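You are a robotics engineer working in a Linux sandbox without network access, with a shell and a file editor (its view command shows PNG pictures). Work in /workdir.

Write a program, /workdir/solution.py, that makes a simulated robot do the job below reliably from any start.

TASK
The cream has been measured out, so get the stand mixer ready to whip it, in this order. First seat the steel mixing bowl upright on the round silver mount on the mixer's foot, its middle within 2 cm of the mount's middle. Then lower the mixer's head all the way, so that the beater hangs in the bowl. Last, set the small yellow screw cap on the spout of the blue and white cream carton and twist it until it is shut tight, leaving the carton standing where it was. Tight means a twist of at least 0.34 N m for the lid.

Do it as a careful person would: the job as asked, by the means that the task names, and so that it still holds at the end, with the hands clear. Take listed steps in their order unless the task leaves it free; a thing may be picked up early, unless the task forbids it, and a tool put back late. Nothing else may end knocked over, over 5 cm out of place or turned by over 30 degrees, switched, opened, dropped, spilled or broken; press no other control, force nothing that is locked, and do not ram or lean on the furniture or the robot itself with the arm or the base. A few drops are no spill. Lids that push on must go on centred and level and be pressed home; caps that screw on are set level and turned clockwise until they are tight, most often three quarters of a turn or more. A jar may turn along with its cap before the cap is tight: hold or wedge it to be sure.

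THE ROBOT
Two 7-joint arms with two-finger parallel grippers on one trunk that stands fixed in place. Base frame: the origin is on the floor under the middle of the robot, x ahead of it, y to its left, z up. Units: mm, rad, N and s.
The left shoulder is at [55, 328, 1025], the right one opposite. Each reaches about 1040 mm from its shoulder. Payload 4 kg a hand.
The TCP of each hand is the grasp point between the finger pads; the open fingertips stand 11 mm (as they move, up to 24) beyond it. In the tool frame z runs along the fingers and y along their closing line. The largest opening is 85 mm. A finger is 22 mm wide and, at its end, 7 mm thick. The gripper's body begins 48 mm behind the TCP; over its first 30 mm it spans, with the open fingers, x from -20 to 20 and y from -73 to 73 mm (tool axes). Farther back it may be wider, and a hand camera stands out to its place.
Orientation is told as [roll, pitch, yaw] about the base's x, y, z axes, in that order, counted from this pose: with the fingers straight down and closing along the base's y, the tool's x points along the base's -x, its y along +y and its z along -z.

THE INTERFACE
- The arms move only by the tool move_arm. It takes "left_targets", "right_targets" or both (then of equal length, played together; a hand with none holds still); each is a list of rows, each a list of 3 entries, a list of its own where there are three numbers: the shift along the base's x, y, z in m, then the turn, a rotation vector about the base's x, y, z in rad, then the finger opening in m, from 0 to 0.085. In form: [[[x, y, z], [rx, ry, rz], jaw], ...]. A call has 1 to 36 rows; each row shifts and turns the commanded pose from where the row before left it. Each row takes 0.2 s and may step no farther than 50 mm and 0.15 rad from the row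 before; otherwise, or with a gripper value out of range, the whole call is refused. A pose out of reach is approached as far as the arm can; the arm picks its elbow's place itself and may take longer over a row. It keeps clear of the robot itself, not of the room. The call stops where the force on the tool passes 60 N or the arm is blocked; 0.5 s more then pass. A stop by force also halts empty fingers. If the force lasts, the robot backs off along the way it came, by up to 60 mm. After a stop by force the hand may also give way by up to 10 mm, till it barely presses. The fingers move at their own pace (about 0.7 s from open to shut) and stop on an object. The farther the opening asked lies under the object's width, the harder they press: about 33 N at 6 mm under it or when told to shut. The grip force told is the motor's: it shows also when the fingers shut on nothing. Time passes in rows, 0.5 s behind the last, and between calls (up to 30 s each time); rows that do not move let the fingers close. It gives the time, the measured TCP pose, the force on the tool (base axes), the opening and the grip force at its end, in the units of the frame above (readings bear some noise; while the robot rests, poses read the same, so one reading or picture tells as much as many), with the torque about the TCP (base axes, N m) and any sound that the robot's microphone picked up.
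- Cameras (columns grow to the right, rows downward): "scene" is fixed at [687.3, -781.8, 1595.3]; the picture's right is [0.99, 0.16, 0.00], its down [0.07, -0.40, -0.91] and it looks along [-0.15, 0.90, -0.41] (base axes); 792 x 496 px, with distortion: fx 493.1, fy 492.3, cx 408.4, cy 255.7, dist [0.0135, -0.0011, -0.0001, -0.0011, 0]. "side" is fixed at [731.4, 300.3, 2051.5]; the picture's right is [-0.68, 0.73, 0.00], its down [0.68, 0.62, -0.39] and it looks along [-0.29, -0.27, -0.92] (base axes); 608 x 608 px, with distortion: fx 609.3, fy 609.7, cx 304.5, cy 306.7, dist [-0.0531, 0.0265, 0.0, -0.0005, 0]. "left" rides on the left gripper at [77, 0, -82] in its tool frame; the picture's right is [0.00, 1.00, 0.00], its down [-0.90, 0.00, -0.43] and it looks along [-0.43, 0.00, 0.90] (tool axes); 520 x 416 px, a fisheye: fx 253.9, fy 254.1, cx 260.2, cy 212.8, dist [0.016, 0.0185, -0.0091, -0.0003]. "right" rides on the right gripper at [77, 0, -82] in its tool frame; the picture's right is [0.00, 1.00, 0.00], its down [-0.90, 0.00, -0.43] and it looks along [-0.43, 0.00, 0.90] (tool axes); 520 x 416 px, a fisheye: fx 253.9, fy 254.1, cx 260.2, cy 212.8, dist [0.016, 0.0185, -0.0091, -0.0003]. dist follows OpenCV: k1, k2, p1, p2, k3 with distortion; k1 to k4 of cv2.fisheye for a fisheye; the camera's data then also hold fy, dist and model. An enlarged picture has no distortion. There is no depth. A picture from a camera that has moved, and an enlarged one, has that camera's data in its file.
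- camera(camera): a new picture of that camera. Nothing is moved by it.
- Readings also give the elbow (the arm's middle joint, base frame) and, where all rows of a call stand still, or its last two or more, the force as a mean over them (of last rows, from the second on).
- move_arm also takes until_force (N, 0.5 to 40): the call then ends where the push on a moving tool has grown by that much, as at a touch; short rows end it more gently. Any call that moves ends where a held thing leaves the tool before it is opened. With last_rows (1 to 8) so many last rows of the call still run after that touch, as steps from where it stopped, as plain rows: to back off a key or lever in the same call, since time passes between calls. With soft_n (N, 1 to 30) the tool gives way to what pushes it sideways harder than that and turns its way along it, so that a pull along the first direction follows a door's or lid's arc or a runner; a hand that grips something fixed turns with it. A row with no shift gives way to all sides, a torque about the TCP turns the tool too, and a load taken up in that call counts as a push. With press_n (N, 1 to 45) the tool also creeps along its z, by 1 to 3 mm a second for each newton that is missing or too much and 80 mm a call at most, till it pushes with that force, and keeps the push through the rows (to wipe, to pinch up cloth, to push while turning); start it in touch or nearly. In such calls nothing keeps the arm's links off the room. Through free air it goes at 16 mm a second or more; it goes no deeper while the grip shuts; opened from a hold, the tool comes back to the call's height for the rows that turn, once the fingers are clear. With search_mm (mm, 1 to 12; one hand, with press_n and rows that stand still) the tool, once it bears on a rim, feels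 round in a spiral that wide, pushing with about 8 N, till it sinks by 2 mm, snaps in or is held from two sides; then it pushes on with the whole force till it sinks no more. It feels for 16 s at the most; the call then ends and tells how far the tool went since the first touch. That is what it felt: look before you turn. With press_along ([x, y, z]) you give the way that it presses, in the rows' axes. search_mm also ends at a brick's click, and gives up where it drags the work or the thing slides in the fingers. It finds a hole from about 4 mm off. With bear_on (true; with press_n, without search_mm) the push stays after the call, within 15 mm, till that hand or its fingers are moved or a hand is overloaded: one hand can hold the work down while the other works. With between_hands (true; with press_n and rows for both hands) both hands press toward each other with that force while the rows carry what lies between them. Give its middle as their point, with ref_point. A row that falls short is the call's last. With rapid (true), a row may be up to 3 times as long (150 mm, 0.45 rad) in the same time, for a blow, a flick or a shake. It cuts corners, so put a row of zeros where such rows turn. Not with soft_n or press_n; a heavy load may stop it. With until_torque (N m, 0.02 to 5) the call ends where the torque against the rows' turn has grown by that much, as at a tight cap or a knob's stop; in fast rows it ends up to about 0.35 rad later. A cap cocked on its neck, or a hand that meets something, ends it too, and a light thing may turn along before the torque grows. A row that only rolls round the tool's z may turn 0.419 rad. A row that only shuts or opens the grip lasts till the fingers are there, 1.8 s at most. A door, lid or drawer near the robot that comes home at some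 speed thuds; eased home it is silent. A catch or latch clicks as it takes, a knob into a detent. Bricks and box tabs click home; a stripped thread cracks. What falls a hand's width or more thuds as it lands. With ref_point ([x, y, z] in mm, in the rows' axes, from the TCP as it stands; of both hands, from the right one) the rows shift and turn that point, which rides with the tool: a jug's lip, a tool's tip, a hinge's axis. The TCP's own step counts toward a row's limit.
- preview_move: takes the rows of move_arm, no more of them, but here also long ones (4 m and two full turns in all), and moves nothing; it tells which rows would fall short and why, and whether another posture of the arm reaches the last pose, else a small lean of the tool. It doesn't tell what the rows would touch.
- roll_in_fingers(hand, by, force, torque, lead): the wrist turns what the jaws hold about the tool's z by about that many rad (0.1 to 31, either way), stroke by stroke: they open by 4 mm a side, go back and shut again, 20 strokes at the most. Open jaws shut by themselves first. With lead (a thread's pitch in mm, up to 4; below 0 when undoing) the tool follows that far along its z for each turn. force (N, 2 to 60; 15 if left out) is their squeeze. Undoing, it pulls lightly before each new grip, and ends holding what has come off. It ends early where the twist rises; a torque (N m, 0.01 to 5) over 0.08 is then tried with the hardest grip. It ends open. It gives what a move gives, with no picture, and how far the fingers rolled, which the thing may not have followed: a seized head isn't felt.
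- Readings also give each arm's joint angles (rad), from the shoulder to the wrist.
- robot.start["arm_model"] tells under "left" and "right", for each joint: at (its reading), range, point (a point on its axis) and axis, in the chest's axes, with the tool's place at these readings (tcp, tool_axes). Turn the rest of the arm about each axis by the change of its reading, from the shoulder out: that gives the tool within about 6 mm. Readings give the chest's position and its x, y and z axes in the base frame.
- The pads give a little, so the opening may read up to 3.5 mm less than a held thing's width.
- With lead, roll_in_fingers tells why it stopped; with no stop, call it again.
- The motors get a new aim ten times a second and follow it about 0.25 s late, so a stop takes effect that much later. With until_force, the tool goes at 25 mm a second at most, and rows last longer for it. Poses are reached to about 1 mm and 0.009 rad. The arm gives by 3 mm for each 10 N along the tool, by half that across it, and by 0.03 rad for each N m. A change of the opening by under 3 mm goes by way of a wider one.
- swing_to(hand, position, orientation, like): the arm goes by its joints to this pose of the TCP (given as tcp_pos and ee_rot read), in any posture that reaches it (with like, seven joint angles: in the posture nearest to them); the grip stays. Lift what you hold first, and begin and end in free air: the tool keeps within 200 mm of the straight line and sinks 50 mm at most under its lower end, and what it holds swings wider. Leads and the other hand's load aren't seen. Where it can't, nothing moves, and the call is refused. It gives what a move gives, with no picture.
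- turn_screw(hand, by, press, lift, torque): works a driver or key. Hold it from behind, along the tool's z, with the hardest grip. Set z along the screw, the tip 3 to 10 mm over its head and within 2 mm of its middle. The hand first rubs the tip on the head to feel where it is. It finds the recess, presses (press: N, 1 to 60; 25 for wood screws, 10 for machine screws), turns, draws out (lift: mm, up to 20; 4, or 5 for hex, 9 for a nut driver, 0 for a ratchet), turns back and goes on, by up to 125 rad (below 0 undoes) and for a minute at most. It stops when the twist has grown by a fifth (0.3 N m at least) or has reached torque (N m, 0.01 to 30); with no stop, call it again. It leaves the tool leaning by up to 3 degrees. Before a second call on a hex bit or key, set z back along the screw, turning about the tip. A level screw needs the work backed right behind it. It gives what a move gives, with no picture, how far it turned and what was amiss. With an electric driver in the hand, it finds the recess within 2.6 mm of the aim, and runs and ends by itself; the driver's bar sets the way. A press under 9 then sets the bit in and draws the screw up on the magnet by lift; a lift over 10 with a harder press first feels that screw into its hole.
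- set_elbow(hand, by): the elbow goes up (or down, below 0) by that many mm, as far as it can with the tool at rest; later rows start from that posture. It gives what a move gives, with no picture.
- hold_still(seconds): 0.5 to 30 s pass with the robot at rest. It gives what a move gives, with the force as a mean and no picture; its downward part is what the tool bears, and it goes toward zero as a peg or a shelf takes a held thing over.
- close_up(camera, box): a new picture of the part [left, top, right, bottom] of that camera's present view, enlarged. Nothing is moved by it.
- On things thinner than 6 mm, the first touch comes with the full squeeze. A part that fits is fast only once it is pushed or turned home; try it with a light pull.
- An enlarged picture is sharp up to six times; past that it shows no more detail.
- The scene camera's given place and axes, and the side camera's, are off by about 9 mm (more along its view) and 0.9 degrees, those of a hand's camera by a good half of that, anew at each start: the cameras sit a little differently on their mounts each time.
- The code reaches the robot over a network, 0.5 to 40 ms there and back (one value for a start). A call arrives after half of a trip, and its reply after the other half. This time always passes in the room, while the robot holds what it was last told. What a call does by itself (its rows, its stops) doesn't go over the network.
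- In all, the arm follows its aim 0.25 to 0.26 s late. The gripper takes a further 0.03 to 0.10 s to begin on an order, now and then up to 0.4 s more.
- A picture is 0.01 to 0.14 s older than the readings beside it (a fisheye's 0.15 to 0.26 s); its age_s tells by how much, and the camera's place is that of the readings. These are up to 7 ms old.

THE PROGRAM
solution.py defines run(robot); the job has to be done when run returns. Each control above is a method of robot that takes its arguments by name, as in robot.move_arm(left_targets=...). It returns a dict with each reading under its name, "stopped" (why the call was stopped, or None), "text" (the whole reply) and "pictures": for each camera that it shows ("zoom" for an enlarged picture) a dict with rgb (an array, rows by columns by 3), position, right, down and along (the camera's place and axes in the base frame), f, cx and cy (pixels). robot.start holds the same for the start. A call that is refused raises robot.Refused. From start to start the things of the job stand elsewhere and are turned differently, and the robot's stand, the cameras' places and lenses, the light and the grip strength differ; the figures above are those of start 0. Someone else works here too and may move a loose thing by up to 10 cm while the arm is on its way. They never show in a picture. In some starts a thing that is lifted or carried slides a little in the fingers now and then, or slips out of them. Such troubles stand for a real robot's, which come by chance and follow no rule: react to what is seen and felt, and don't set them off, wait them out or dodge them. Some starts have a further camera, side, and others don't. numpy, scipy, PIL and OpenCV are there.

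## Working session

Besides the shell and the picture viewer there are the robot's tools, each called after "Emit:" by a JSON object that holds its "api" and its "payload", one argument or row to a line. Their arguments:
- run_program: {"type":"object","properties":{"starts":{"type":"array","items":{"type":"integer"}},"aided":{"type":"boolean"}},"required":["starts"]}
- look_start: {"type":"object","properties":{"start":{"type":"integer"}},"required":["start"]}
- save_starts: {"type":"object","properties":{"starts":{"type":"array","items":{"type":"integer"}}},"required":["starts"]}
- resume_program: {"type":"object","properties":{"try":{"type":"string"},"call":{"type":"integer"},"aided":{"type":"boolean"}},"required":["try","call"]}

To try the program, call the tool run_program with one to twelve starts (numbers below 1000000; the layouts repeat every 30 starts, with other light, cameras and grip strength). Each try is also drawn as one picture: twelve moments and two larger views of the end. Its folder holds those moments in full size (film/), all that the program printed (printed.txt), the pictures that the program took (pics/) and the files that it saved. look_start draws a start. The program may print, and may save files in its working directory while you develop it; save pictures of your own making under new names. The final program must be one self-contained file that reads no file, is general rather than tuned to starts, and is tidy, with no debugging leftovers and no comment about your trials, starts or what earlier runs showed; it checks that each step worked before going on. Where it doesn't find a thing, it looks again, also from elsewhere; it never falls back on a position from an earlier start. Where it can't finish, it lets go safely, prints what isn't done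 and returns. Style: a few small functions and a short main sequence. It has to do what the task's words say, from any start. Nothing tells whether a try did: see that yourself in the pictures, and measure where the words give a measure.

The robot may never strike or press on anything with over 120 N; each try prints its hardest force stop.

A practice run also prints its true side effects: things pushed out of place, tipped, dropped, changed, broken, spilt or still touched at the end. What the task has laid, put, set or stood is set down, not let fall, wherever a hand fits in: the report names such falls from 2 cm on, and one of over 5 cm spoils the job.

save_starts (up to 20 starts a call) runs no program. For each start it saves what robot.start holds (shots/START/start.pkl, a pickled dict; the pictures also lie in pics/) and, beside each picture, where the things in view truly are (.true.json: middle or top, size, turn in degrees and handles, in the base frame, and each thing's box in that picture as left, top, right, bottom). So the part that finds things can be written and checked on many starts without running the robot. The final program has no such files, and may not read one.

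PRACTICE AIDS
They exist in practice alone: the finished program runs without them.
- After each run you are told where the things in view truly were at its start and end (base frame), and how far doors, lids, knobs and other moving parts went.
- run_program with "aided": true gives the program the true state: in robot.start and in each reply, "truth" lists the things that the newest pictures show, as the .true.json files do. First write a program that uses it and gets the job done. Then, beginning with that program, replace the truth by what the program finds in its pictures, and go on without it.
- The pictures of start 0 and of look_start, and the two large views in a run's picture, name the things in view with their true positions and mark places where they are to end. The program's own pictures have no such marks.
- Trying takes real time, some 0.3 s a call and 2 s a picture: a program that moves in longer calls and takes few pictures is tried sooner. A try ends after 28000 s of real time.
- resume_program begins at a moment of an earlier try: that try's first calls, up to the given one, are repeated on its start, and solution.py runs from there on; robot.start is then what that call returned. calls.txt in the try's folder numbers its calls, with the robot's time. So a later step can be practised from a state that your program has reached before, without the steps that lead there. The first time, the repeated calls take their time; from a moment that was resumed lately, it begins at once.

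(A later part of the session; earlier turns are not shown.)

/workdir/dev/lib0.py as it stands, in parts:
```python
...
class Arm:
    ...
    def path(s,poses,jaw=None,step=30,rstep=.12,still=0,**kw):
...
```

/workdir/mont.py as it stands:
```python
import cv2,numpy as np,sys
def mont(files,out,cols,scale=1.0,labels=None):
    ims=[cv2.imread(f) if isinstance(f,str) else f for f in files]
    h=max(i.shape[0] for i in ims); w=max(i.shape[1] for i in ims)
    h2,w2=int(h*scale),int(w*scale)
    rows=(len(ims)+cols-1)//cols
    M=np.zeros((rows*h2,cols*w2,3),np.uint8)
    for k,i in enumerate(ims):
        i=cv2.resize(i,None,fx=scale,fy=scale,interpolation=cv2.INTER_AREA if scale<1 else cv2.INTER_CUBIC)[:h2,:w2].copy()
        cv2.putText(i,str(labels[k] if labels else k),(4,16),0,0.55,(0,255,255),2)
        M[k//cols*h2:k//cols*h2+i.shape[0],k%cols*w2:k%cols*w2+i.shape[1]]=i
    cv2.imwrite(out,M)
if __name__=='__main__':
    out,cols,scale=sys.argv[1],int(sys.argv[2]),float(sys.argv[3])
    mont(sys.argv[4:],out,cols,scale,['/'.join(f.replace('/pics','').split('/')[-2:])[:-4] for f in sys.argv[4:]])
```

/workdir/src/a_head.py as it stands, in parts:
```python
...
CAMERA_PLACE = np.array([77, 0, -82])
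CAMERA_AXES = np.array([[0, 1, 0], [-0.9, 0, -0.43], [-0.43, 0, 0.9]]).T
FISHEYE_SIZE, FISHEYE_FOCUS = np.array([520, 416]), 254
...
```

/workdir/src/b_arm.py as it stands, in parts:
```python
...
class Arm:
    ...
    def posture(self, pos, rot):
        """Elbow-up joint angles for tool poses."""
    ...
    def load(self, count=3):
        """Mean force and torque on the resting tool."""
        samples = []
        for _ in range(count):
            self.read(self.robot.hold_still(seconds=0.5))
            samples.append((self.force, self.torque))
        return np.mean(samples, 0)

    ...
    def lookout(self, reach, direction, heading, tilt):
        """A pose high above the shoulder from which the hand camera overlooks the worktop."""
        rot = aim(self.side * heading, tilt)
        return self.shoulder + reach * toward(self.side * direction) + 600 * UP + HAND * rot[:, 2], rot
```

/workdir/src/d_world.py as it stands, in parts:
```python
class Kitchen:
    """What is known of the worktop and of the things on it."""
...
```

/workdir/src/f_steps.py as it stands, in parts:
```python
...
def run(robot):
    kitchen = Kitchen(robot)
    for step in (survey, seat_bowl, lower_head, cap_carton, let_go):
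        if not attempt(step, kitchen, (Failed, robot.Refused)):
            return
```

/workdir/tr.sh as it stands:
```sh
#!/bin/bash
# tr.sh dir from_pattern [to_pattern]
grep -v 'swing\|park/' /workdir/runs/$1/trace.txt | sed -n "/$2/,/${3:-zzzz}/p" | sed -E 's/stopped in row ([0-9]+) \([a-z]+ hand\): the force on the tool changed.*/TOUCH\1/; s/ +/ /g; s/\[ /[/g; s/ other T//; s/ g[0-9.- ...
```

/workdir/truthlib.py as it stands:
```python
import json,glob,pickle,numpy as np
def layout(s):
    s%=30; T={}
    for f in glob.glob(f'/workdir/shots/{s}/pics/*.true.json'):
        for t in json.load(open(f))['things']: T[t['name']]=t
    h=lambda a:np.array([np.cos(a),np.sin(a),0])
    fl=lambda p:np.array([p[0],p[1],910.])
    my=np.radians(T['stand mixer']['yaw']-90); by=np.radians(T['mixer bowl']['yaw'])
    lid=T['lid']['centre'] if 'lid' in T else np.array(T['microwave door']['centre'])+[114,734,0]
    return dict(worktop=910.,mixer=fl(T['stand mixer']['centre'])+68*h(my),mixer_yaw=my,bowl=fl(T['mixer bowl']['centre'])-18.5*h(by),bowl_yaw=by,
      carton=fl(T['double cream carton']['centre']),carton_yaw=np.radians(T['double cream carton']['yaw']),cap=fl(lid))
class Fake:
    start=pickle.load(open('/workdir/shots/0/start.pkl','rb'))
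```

```bash
cd /workdir; grep -h 'see carton\|calibrate' runs/020_start91/trace.txt | head -12 | cut -c1-90; echo; for s in 94 98 118; do grep -B2 'REFUSED' runs/020_start$s/trace.txt | sed -E 's/ F\[.*//' | cut -c1-110; grep 'plan_cap' runs/020_start$s/trace.txt; done; echo; grep -B4 -m1 FAILED runs/020_start111/trace.txt | cut -c1-260;  grep 'plan_cap' runs/020_start111/trace.txt; echo; W=150 ./tr.sh 020_start115 plan_cap '!! FAILED' | tail -24
```

```text
   calibrate 910.0 [-0.9 -0.9 -1.4  2.7  3.6 -6.2] [-2.2  5.9 -8.8  3.3  4.4  1. ]
   see carton  0.32 [180. 576. 910.] 40 err[1. 3.] true z976.0 yaw-53.0 tilt0
   see carton  0.32 [180. 576. 910.] 40 err[1. 3.] true z976.0 yaw-53.0 tilt0
   see carton  0.32 [180. 576. 910.] 40 err[1. 3.] true z976.0 yaw-53.0 tilt0
   see carton  0.32 [180. 576. 910.] 40 err[1. 3.] true z976.0 yaw-53.0 tilt0
   see carton  0.32 [180. 576. 910.] 40 err[1. 3.] true z976.0 yaw-53.0 tilt0
   see carton  0.32 [180. 576. 910.] 40 err[1. 3.] true z976.0 yaw-53.0 tilt0
   see carton  0.32 [180. 576. 910.] 40 err[1. 3.] true z976.0 yaw-53.0 tilt0
   see carton  0.32 [180. 576. 910.] 40 err[1. 3.] true z976.0 yaw-53.0 tilt0
   see carton  0.32 [180. 576. 910.] 40 err[1. 3.] true z976.0 yaw-53.0 tilt0
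   calibrate 910.9 [-1.5 -1.1 -2.4  2.5  3.6 -6.6] [-2.9  4.8 -9.6  2.9  4.4  0.3]
   see carton  0.31 [178.  576.  910.9] 40 err[-1.  3.] true z976.0 yaw-53.0 tilt0

#134 252.8 r travel/swing [ 536.5 -423.2 1406.3]
#135 254.9 r travel/swing [ 693.2 -227.8 1410.5]
#136 swing_to REFUSED it found no way there; nothing moved
   plan_cap left 0.0 twist [25. 20. 40.] hold [ 6. 82.] 60.0
   plan_cap left 0.0 twist [25. 20. 40.] hold [ 6. 82.] 60.0
#133 248.6 r grip [ 318.6 -497.8 1378.6]
#134 251.6 r travel/swing [ 559.  -414.7 1436.2]
#135 swing_to REFUSED it found no way there; nothing moved
--
#177 301.0 r travel/swing [ 501.1 -530.  1421.2]
#178 303.1 r travel/swing [ 682.6 -468.8 1458. ]
#179 swing_to REFUSED it found no way there; nothing moved
   plan_cap left -60.0 twist [10. 40. 80.] hold [ 0. 82.] 60.0
   plan_cap left -60.0 twist [10. 40. 80.] hold [ 0. 82.] 60.0
   plan_cap left -60.0 twist [10. 40. 80.] hold [ 0. 82.] 60.0
#126 264.9 r travel/swing [ 505.1 -548.7 1449.3]
#127 268.1 r travel/swing [ 632.7 -214.4 1499.1]
#128 swing_to REFUSED it found no way there; nothing moved
   plan_cap left -60.0 twist [ 10. -60. 100.] hold [60. 82.] 60.0
   plan_cap left -60.0 twist [ 10. -60. 100.] hold [60. 82.] 60.0

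#122 255.1 r take_cap/move [709.4 288.2 979.7] F[-0.1  0.1 -0.6] T[0.01, -0.03, 0.0] o27.4 g29.7
#123 258.4 r travel/glide/move [649.1 287.7 980.8] F[0.3 0.  0.1] T[0.02, -0.03, 0.04] o27.4 g29.9
#124 260.9 r travel/swing [ 611.7  298.3 1122.3] F[-0.2  0.9  0.6] T[-0.04, 0.0, 0.01] o27.4 g29.0
#125 262.9 r travel/swing [ 565.5  294.6 1247.3] F[ 0.1  0.6 -0.7] T[0.08, -0.06, -0.02] o0.0 g24.1 heard: thud stopped (right hand): the held thing left the tool; the commanded pose is now the measured one
!! FAILED the right arm was stopped on its way
   plan_cap right 20.0 twist [45. 80. 60.] hold [-84.  82.] 60.0
   plan_cap left -90.0 twist [ 30. -40.  90.] hold [72. 82.] 60.0
   plan_cap left -60.0 twist [ 10. -60. 100.] hold [66. 82.] 60.0
   plan_cap left -50.0 twist [ 10. -60. 100.] hold [66. 82.] 60.0

#308 548.9 l tighten_cap [709.5 249.1 1062.2] F[-0.1 -0.4 4. ] T[-0.08, 0.02, 0.01] o27.2
#309 550.0 l tighten_cap [709.7 249.3 1062.1] F[0.4 -0.3 3.3] T[-0.05, -0.09, 0.03] o27.2
#310 551.2 l tighten_cap [709.5 249.6 1062.1] F[-0.4 -0.5 3. ] T[-0.05, 0.01, 0.01] o27.2
#311 552.3 l tighten_cap [709.5 249.6 1062. ] F[0.4 -1.4 4. ] T[-0.03, -0.02, 0.0] o27.2
#312 553.6 l tighten_cap/grip [710. 249.7 1059.4] F[-0.9 0.3 -0.2] T[0.02, -0.01, 0.0] o38.0
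#313 557.6 l tighten_cap [710.9 246.8 1064.8] F[0.9 1.1 -0.4] T[0.0, -0.04, 0.03] o38.0
#314 558.7 l tighten_cap [709.8 247.9 1063.5] F[0.6 0.4 -0.1] T[0.01, -0.02, -0.01] o38.0
 load l F[-0.3 -0.3 -0. ] T[-0. 1. 1.]
#319 564.2 l tighten_cap/grip [709.9 247.7 1063.6] F[0.4 -0.8 0. ] T[0.01, -0.07, -0.01] o27.1
#320 565.4 l tighten_cap [709.8 247.5 1063.6] F[1. -0.5 2. ] T[-0.13, 0.01, 0.03] o27.1
#321 566.7 l tighten_cap [709.8 247.8 1063.6] F[-0.7 -1.5 2.5] T[-0.16, -0.04, 0.01] o27.1
#322 567.8 l tighten_cap [709.7 248.1 1063.5] F[2.4 -3.9 2.9] T[-0.24, -0.11, 0.03] o27.1
#323 569.0 l tighten_cap [710. 248. 1063.5] F[0. -1.6 2.1] T[-0.2, -0.1, 0.15] o27.1
#324 570.1 l tighten_cap [709.5 248.6 1063.4] F[0.3 -2.6 3. ] T[-0.15, -0.01, 0.25] o27.1
#325 571.3 l tighten_cap [709.3 248.1 1063.4] F[0.2 -1.9 2.4] T[-0.2, 0.01, 0.34] o27.1
 load l F[0.6 -1.9 3.4] T[-19. -1. 31.]
#329 575.5 l tighten_cap [709.7 248.4 1063.4] F[0.2 -1.9 2.8] T[-0.11, -0.1, 0.44] o27.1
 load l F[0. -1.7 2. ] T[-8. -11. 42.]
#333 579.8 l tighten_cap [709.3 248.5 1063.3] F[0.6 -1.9 2.1] T[-0.17, -0.04, 0.47] o27.1
 load l F[0. -2.2 2.9] T[-17. -2. 47.]
#337 584.2 l grip [709.7 248.5 1062.3] F[-0.5 -0.6 0.3] T[-0.01, -0.01, 0.01] o37.9
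#338 586.2 l move [709.9 247.2 1107.3] F[-0.2 0.3 -0.3] T[0.0, -0.04, 0.01] o37.9
#339 587.9 r grip [711.2 248.5 971. ] F[0.2 -0.9 0.2] T[0.01, 0.03, 0.02] o85.3
#340 591.7 r move [578.9 218. 990.9] F[0.3 -0.4 0.5] T[0.03, 0.01, 0.03] o85.3
```

```bash
cd /workdir && grep 'see cap' runs/020_start111/trace.txt | awk 'NR%2==1' | cut -c1-100 | sed -n '4,14p'; echo; W=150 ./tr.sh 020_start115 plan_cap | sed '/FAILED/q' | grep -v carton | tail -18; grep -h 'heard' runs/020*/trace.txt | sed -E 's/.* ([lr] [a-z_\/]+) .*heard/\1 heard/' | cut -c1-80 | sort | uniq -c
```

```text
   see cap r 0.81 [719.6 290.8 910.9] 0 err[-0.4  0.8] true z915.0 yaw90.0 tilt0
   see cap l 0.00 [723.6 279.2 910.9] 0 err[149.6  65.2] true z924.0 yaw145.0 tilt90
   see cap  0.57 [576.  218.  910.9] 0 err[2. 4.] true z924.0 yaw145.0 tilt90
   see cap l 0.45 [572.  212.8 910.9] 0 err[-2.  -1.2] true z924.0 yaw145.0 tilt90
   see cap l 0.46 [571.6 213.2 910.9] 0 err[-2.4 -0.8] true z924.0 yaw145.0 tilt90
   see cap l 0.44 [ 443.4  269.  1083.7] 0 err[-0.6  6. ] true z1097.0 yaw-167.0 tilt90
   see cap l 0.41 [ 475.4  231.3 1037.4] 0 err[ 6.4 -9.7] true z1055.0 yaw73.0 tilt94
   see cap l 0.63 [ 466.6  245.3 1037.4] 0 err[-2.4  4.3] true z1055.0 yaw73.0 tilt94
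   see cap l 0.63 [ 466.2  245.7 1037.4] 0 err[-2.8  4.7] true z1055.0 yaw73.0 tilt94
   see cap l 0.40 [ 474.6  233.7 1037.4] 0 err[ 5.6 -7.3] true z1055.0 yaw73.0 tilt94
   see cap l 0.62 [ 464.6  245.3 1037.4] 0 err[-4.4  4.3] true z1055.0 yaw73.0 tilt94

 see cap l 0.48 [722.4 190.8 910.4] 0 err[2.4 0.8] true z915.0 yaw90.0 tilt0
 see cap l 0.17 [720.8 190.8 910.4] 0 err[0.8 0.8] true z915.0 yaw90.0 tilt0
#116 242.0 l take_cap/glide [719.7 189.1 953.3] F[0.6 0.1 0.2] T[-0.03, -0.01, -0.01] o38.5
 see cap l 0.54 [722.8 190.8 910.4] 0 err[2.8 0.8] true z915.0 yaw90.0 tilt0
 see cap l 0.18 [720.8 190.8 910.4] 0 err[0.8 0.8] true z915.0 yaw90.0 tilt0
#119 244.2 l take_cap [719.9 189. 950.1] F[-0.1 -0.4 -0.6] T[0.01, -0.02, -0.01] o38.5
#120 247.3 l take_cap/touch_down [720.6 188.1 934.9] F[-0.7 -0.1 0.6] T[0.01, -0.05, -0.01] o38.5 TOUCH13
#121 248.4 l take_cap [720. 189.5 937.5] F[0.4 -0.8 0.4] T[0.0, -0.02, 0.01] o38.5
#122 249.8 l take_cap/grip [720. 189.6 937.6] F[-0.4 0.2 -0.3] T[-0.02, 0.02, -0.01] o26.8
#123 252.5 l take_cap [719.3 189.4 981.5] F[0.5 0.7 0.1] T[-0.04, -0.01, -0.02] o26.8
#124 255.9 l travel/glide [675. 162.7 1012.6] F[-0.2 0.3 -0.5] T[0.02, 0.02, 0.01] o26.8
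 see cap l 0.55 [686.8 230.5 1083.4] 0 err[2.8 2.5] true z1085.0 yaw57.0 tilt0
 see cap l 0.20 [685.2 229.3 1083.4] 0 err[1.2 1.3] true z1085.0 yaw57.0 tilt0
#140 275.7 l set_cap [709.8 247.9 1078.8] F[0.4 -0.8 -0.3] T[0.02, 0.0, 0.02] o26.8
#141 276.9 l set_cap [711. 247.9 1080.8] F[-0.2 -0.1 -0.4] T[0.03, -0.02, -0.03] o26.8
#142 279.4 l set_cap/touch_down [711.7 248. 1069.1] F[0.8 0.4 0.3] T[0.02, 0.0, -0.02] o26.8 TOUCH10
#143 296.6 l set_cap [710.9 245.9 1069.3] F[5. 6.4 4.9] T[0.17, -0.21, -0.03] o26.8 the left tool went since the first touch: [-0.7, -1.9, 0.2]
!! FAILED the cap did not go onto the spout
      1 #101 209.6 l  [ 584.   -34.7 1202.1] F[ 1.   0.1 -2.2] T[-0.02, 0.01, 0.02] o14.
      1 #110 231.0 l  [ 680.2 -202.2 1203.6] F[-0.8  0.3 -5.1] T[-0.03, 0.1, 0.03] o14.9
      1 #81 171.3 l  [ 757.6 -190.2 1202.7] F[ 0.2  0.  -3.9] T[-0.04, 0.12, -0.02] o14.
      1 #82 173.0 l  [ 743.  -206.4 1202.5] F[-0.1  0.8 -4.7] T[0.02, 0.13, 0.03] o14.4 
      1 #82 178.8 r  [ 515.    75.2 1202.8] F[ 1.3  0.3 -3.6] T[-0.07, 0.0, -0.03] o14.9
      1 #83 177.9 l  [ 507.1  -35.9 1203.8] F[-0.1  0.4 -3.3] T[-0.04, -0.01, 0.02] o14.
      1 #83 180.7 l  [ 592.4   65.2 1203.4] F[ 0.5 -0.3 -5. ] T[0.0, 0.02, -0.02] o15.0 
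      1 #84 179.3 l  [ 514.6  -29.7 1202.9] F[ 0.   1.3 -2.5] T[0.06, 0.04, 0.04] o14.3 
      1 #96 199.2 r  [ 563.4  -78.3 1203.7] F[ 0.2 -0.6 -4. ] T[0.02, 0.02, -0.02] o14.4
      1 r travel/swing heard: thud stopped (right hand): the held thing left the tool; t
```

View /workdir/runs/020_start111/film.png

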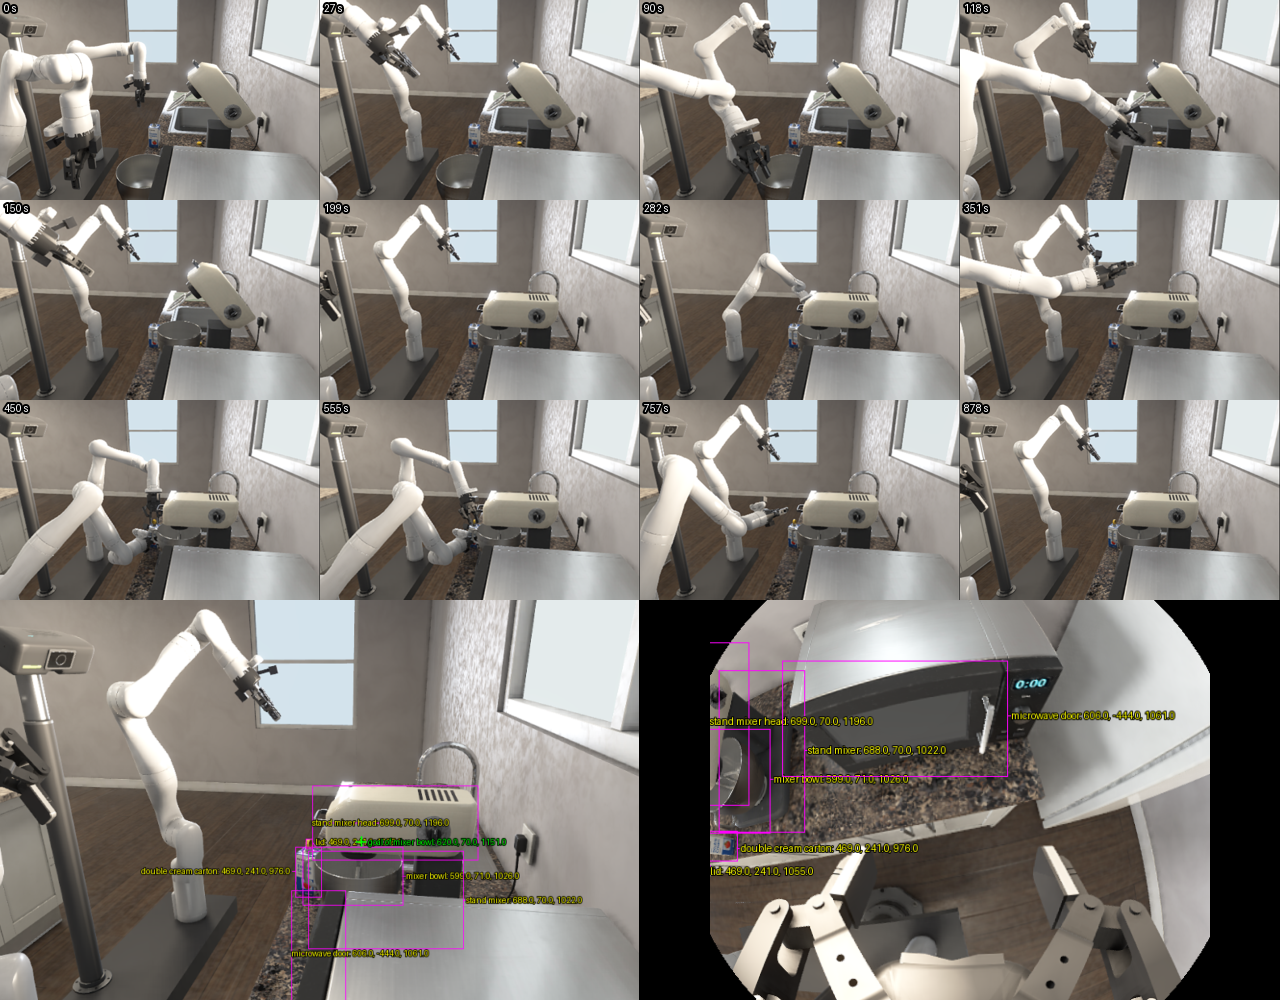

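```bash
cd /workdir && cat tv.py | head -40; cat > dev/crops.py <<'EOF'
import sys,pickle,numpy as np,cv2
def crops(run,target,rad,sel=lambda v:True,size=150):
    out=[]
    for v in pickle.load(open(f'/workdir/runs/{run}/views.pkl','rb')):
        n,arm,where,rgb,pos,axes,lens=v[:7]
        t=np.array(target(v) if callable(target) else target,float)
        c=axes.T@(t-pos)
        if c[2]<=0 or not sel(v): continue
        p=(lens@c)[:2]/c[2]; r=rad*lens[0,0]/c[2]
        if (p<0).any() or p[0]>rgb.shape[1] or p[1]>rgb.shape[0]: continue
        s=size/2/r; im=cv2.warpAffine(rgb,np.array([[s,0,size/2-s*p[0]],[0,s,size/2-s*p[1]]]),(size,size),flags=cv2.INTER_AREA)
        cv2.putText(im,f'{run[9:]} {n}{arm[0]}',(2,12),0,.4,(255,255,255)); out.append(im)
    return out
def sheet(ims,path,cols=8):
    ims=ims+[0*ims[0]]*(-len(ims)%cols)
    cv2.imwrite(path,np.vstack([np.hstack(ims[i:i+cols]) for i in range(0,len(ims),cols)])[...,::-1])
EOF
python - <<'EOF'
import sys; sys.path[:0]=['/workdir','/workdir/dev']
from crops import *; from truthlib import *
ims=crops('020_start91',layout(1)['carton']+[0,0,110],70,lambda v:v[0]<80)[:8]
for s in (94,97,98,101,107,111,115,116): ims+=crops(f'020_start{s}',layout(s)['carton']+[0,0,110],70,lambda v:v[0]<40)[:2]
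sheet(ims,'/workdir/my/c.png')
EOF
```

```text
import sys,time,glob
from truthlib import *
exec(''.join(open(f).read() for f in sorted(glob.glob('/workdir/src/[a-e]_*.py'))))
np.set_printoptions(precision=1,suppress=True,linewidth=220)
from mont import mont
def data(d):
    k=Kitchen(Fake); A=dict(zip(('left','right'),k.arms)); V=[]
    for n,a,w,rgb,pos,axes,lens,tp,tr,T in pickle.load(open(d+'/views.pkl','rb')):
        v=View.__new__(View); v.__dict__.update(call=n,arm=A[a],where=w,rgb=rgb,pos=pos,axes=axes,lens=lens,tcp=tp,rot=tr,T=T,n=len(V)//6); V.append(v)
    return k,V,layout(int(d.split('start')[1]))
import re
def caldata(d):
    k,V,L=data(d); m=re.search(r'calibrate (.*)',open(d+'/trace.txt').read()).group(1); x=np.array(re.findall(r'-?[\d.]+',m),float)
    k.worktop=x[0]; k.arms[0].camera_error,k.arms[1].camera_error=x[1:7],x[7:]
    return k,V,L
def overlay(v,name,place,yaw,crop=None):
    im=v.rgb[...,::-1].copy()
    for h,_,o in OUTLINES[name]:
        o=o*np.exp(1j*yaw); p=cv2.perspectiveTransform(np.c_[o.real,o.imag][None],v.homography(place+h*UP))[0]
        for q in p[::6]: cv2.circle(im,tuple(np.round(q).astype(int)),0,(0,0,255),-1)
    if crop:
        c=p.mean(0); s=np.ptp(p,axis=0).max()*crop; im=cv2.resize(cv2.getRectSubPix(im,(int(s),int(s)),tuple(np.round(c)+(0.5 if int(s)%2==0 else 0))),(300,300),interpolation=cv2.INTER_NEAREST if s<300 else cv2.INTER_AREA)
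    return im
```

View /workdir/my/c.png

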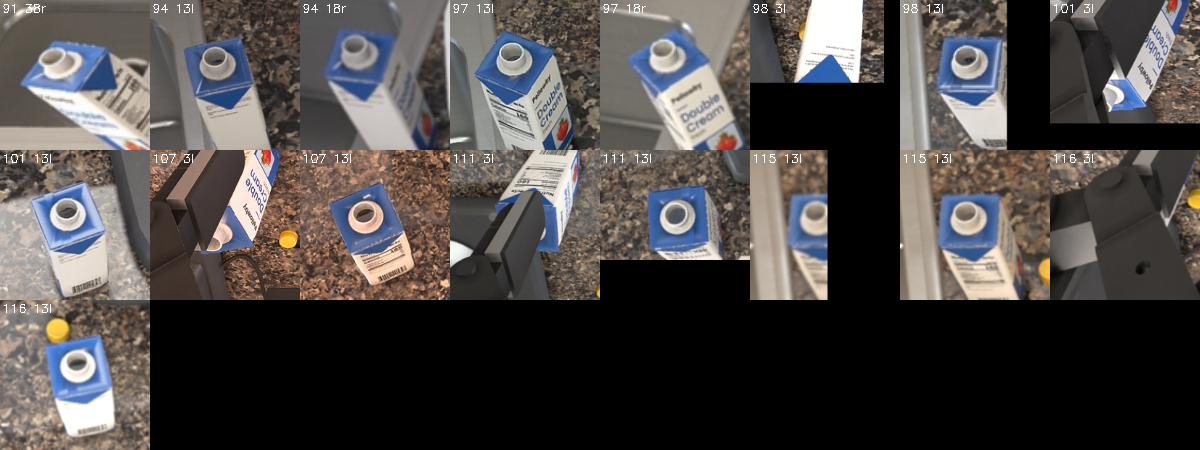

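```bash
cd /workdir && cat > dev/cover.py <<'EOF'
import sys; sys.path[:0]=['/workdir']
from tv import *
k=Kitchen(Fake)
X,Y=np.meshgrid(np.arange(950,50,-50),np.arange(850,-851,-50),indexing='ij')
def cov(arm,lo,z):
    pos,rot=arm.lookout(*lo); s=np.dstack([X,Y,0*X+z])-pos-rot@CAMERA_PLACE
    c=s@rot@CAMERA_AXES; side=np.hypot(c[...,0],c[...,1]); p=FISHEYE_SIZE/2+FISHEYE_FOCUS*(np.arctan2(side,c[...,2])/side)[...,None]*c[...,:2]
    ok=0
    for l,t,r,b in [(35,95,180,275),(175,75,345,235),(340,95,485,275)]: ok=ok|((p[...,0]>l)&(p[...,0]<r)&(p[...,1]>t)&(p[...,1]<b))
    return ok&(s[...,2]<-0.6*norm(s,axis=2))
def show(L):
    C=[sum(cov(a,lo,z) for a in k.arms for lo in L) for z in (1032,915)]
    for i in range(len(X)): print(f'{X[i,0]:4d}',*(''.join(str(v) if v else '.' for v in c[i]) for c in C))
if __name__=='__main__':
    show(eval(sys.argv[1]))
    for lo in eval(sys.argv[1])[3:]: a=k.arms[0]; print(a.lookout(*lo)[0],a.posture(*a.lookout(*lo)))
EOF
python dev/cover.py "LOOKOUTS[:3]+[(150,0,1.2,0.4),(150,0,-0.6,0.25),(350,0,-0.6,0.55),(350,-0.5,0.3,0.55),(350,0.6,-0.3,0.55)]"
```

```text
 950 11...112222212222.222212222211...11 11224345444566776667766544454342211
 900 1111.1223222334344334332223221.1111 12244455578667788888776687555444221
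 850 11112334433355665456655333443321111 2233445779889109810101089109889775443322
 800 11122445655556877677865555654422111 2444567781010101010101111101111101010101010877754442
 750 11112346776587888888878567764321111 2446667891010101011121312121213121110101010987666442
 700 11334467778910101091110119101010987776443311 4445568891010101012131312121213131210101010988655444
 650 113444677891010101110111211101110101098776444311 4455557991010111212131212121212131212111010997555544
 600 2234456668891111101111121111101111988666544322 45555678991010111213121212121213121110109987655554
 550 233454666799898101112119898997666454332 55554689999991011111112111111109999998645555
 500 112444556797767991099767797655444211 4445567888989881010101010889898887655444
 450 113445556778666891098666877655544311 44455678887777871010107877778887655444
 400 11234444566766668886666766544443211 33344566766777897879877766766544333
 350 11124332344456555655565444323342111 23343455554556767476765545555434332
 300 11123222243334445654443334222132111 12343244454444555655544445444234321
 250 11111112123323334443332332121111111 12321243344433455655333444334212321
 200 ...11111111123433433422111111111... .111112331233444323444332133211111.
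 150 ...11111..111333323333111..11111... ..1111222123444332334443212221111..
 100 ..1111111.111233222332111.1111111.. .111111211123333222333321112111111.
[ 253.8  442.6 1339.7] [ 0.  -0.2 -0.   1.2  0.4  2.  -1. ]
[ 273.3  287.1 1324.9] [ 0.  -0.2 -0.   1.2 -0.2  2.   0.5]
[ 543.6  239.  1360.9] [ 0.   0.2  0.   0.7 -0.3  1.7  0.5]
[ 521.8  210.3 1360.9] [-0.5  0.2  0.   0.7  0.4  1.8 -0.6]
[ 503.5  480.1 1360.9] [ 0.6  0.2  0.   0.7 -0.4  1.8  0.7]
```

```bash
cd /workdir && sed -i "s/str(v) if v else/str(min(v,9)) if v else/" dev/cover.py && python dev/cover.py "LOOKOUTS[:3]+[(200,0.3,1.3,0.45),(350,0,-0.9,0.4),(350,-0.5,0.3,0.55),(350,0.6,-0.3,0.55)]"; grep -h 'see \(bowl\|cap\|carton\)' runs/0{18,20}*/trace.txt | grep -v ' 0\.[3-9]' | grep -v 'err\[ *-\?[0-3]\.[0-9 ] *-\?[0-3]\.' | cut -c1-100 | head -20
```

```text
 950 11.....1222212222.2222122221.....11 11135455444565666666656544455453111
 900 1111..12322232334433323222321..1111 11255555578777677877677787555555211
 850 11111434433354555455545333443411111 11345557798899878887899889775554311
 800 11113555655556766666765555655531111 23355777899999898889899999877755332
 750 11112456776687776667778667765421111 24456678999999999999999999987665442
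 700 11335567778999999899999987776553311 44455678999999999999999999987655444
 650 11345556789999999999999998765554311 44455578999999999999999999987555444
 600 22355555689999999999999998655554322 44555568899999999999999999886555544
 550 23355455578878799998787887555455332 45554577877788999999988777877545554
 500 11344444566566788988766566544444311 34454566667677899999877676666545443
 450 11344444565546679997664556544444311 34444566664456889998865446666544443
 400 11233333344445568886544444333333211 23333455433447887878874433455433332
 350 11233221123335555655553332112233211 33332344222345766466754322244323333
 300 1223311..22234445654443222..1133221 23332133222333555455533322233123332
 250 1221111..22222334443322222..1111221 23321132223323444644332332223112332
 200 ..11111..11112233433221111..11111.. 11111122222222333233322222222111111
 150 .111111...111123323321111...111111. 11111121122222333233322222112111111
 100 .1111111..111111222111111..1111111. 11111111111222232223222211111111111
[ 287.2  519.1 1346.1] [ 0.3 -0.1 -0.   1.1  0.4  1.9 -0.8]
[ 485.   235.9 1339.7] [ 0.   0.2  0.   0.7 -0.3  1.9  0.7]
[ 521.8  210.3 1360.9] [-0.5  0.2  0.   0.7  0.4  1.8 -0.6]
[ 503.5  480.1 1360.9] [ 0.6  0.2  0.   0.7 -0.4  1.8  0.7]
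   see carton r 0.29 [555.2 210.4 909.3] -30 err[ -5.8 -12.6] true z976.0 yaw-111.0 tilt0
   see bowl  0.28 [ 492. -196.  952.] 0 err[-23.   45.5] true z985.0 yaw90.0 tilt0
   see cap l 0.22 [716.  242.8 911. ] 0 err[-4.   2.8] true z915.0 yaw90.0 tilt0
   see carton r 0.14 [583.6 286.  911. ] -10 err[-15.4   1. ] true z976.0 yaw67.0 tilt0
   see carton r 0.16 [586.4 284.4 911. ] -20 err[-12.6  -0.6] true z976.0 yaw67.0 tilt0
   see bowl  0.28 [ 508.  -302.   952.2] 0 err[-7.  39.5] true z985.0 yaw90.0 tilt0
   see cap  0.25 [716.8 140.4 911.2] 0 
   see carton r 0.18 [788.8 122.  911.2] -30 err[-12.2   4. ] true z976.0 yaw-134.0 tilt0
   see carton l 0.06 [468.4 225.2 910.5] -40 err[ 7.4 11.2] true z976.0 yaw-91.0 tilt0
   see cap l 0.24 [714.  244.4 910.5] 0 err[-6.   4.4] true z915.0 yaw90.0 tilt0
   see carton l 0.21 [460.  226.8 910.5] 20 err[-1.  12.8] true z976.0 yaw-91.0 tilt0
   see carton l 0.17 [458.4 227.2 910.5] 45 err[-2.6 13.2] true z976.0 yaw-91.0 tilt0
   see carton l 0.17 [458.8 228.8 910.5] 47 err[-3.2 13.8] true z976.0 yaw-85.0 tilt0
   see cap l 0.00 [ 456.   189.8 1083.3] 0 err[ -1.  -41.2] true z1042.0 yaw169.0 tilt38
   see cap  0.00 [ 448.   169.8 1083.3] 0 err[ -9.  -61.2] true z1042.0 yaw169.0 tilt38
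   see cap  0.21 [487.6 248.8 910.5] 0 err[30.6 17.8] true z1042.0 yaw169.0 tilt38
   see cap l 0.00 [481.6 258.8 910.5] 0 err[24.6 27.8] true z1042.0 yaw169.0 tilt38
   see cap r 0.08 [475.6 236.8 910.5] 0 err[18.6  5.8] true z1042.0 yaw169.0 tilt38
   see cap l 0.00 [475.6 238.8 910.5] 0 err[18.6  7.8] true z1042.0 yaw169.0 tilt38
   see cap r 0.00 [489.6 258.8 910.5] 0 err[32.6 27.8] true z1042.0 yaw169.0 tilt38
```

```bash
cd /workdir && python - <<'EOF'
import sys; sys.path[:0]=['/workdir','/workdir/dev']
from crops import *; from truthlib import *
lid=lambda v:v[9].get('lid',{'centre':[0,0,0]})['centre']
a=crops('020_start111',lid,28,lambda v:v[0]>125 and v[0]<260,190)
ims=a[:6]
for s in (115,94,97,98,101,107): ims+=crops(f'020_start{s}',lid,28,lambda v:'take_cap' in v[2],190)[:1]
sheet(ims,'/workdir/my/c.png',6)
EOF
```

```text
(no output)
```

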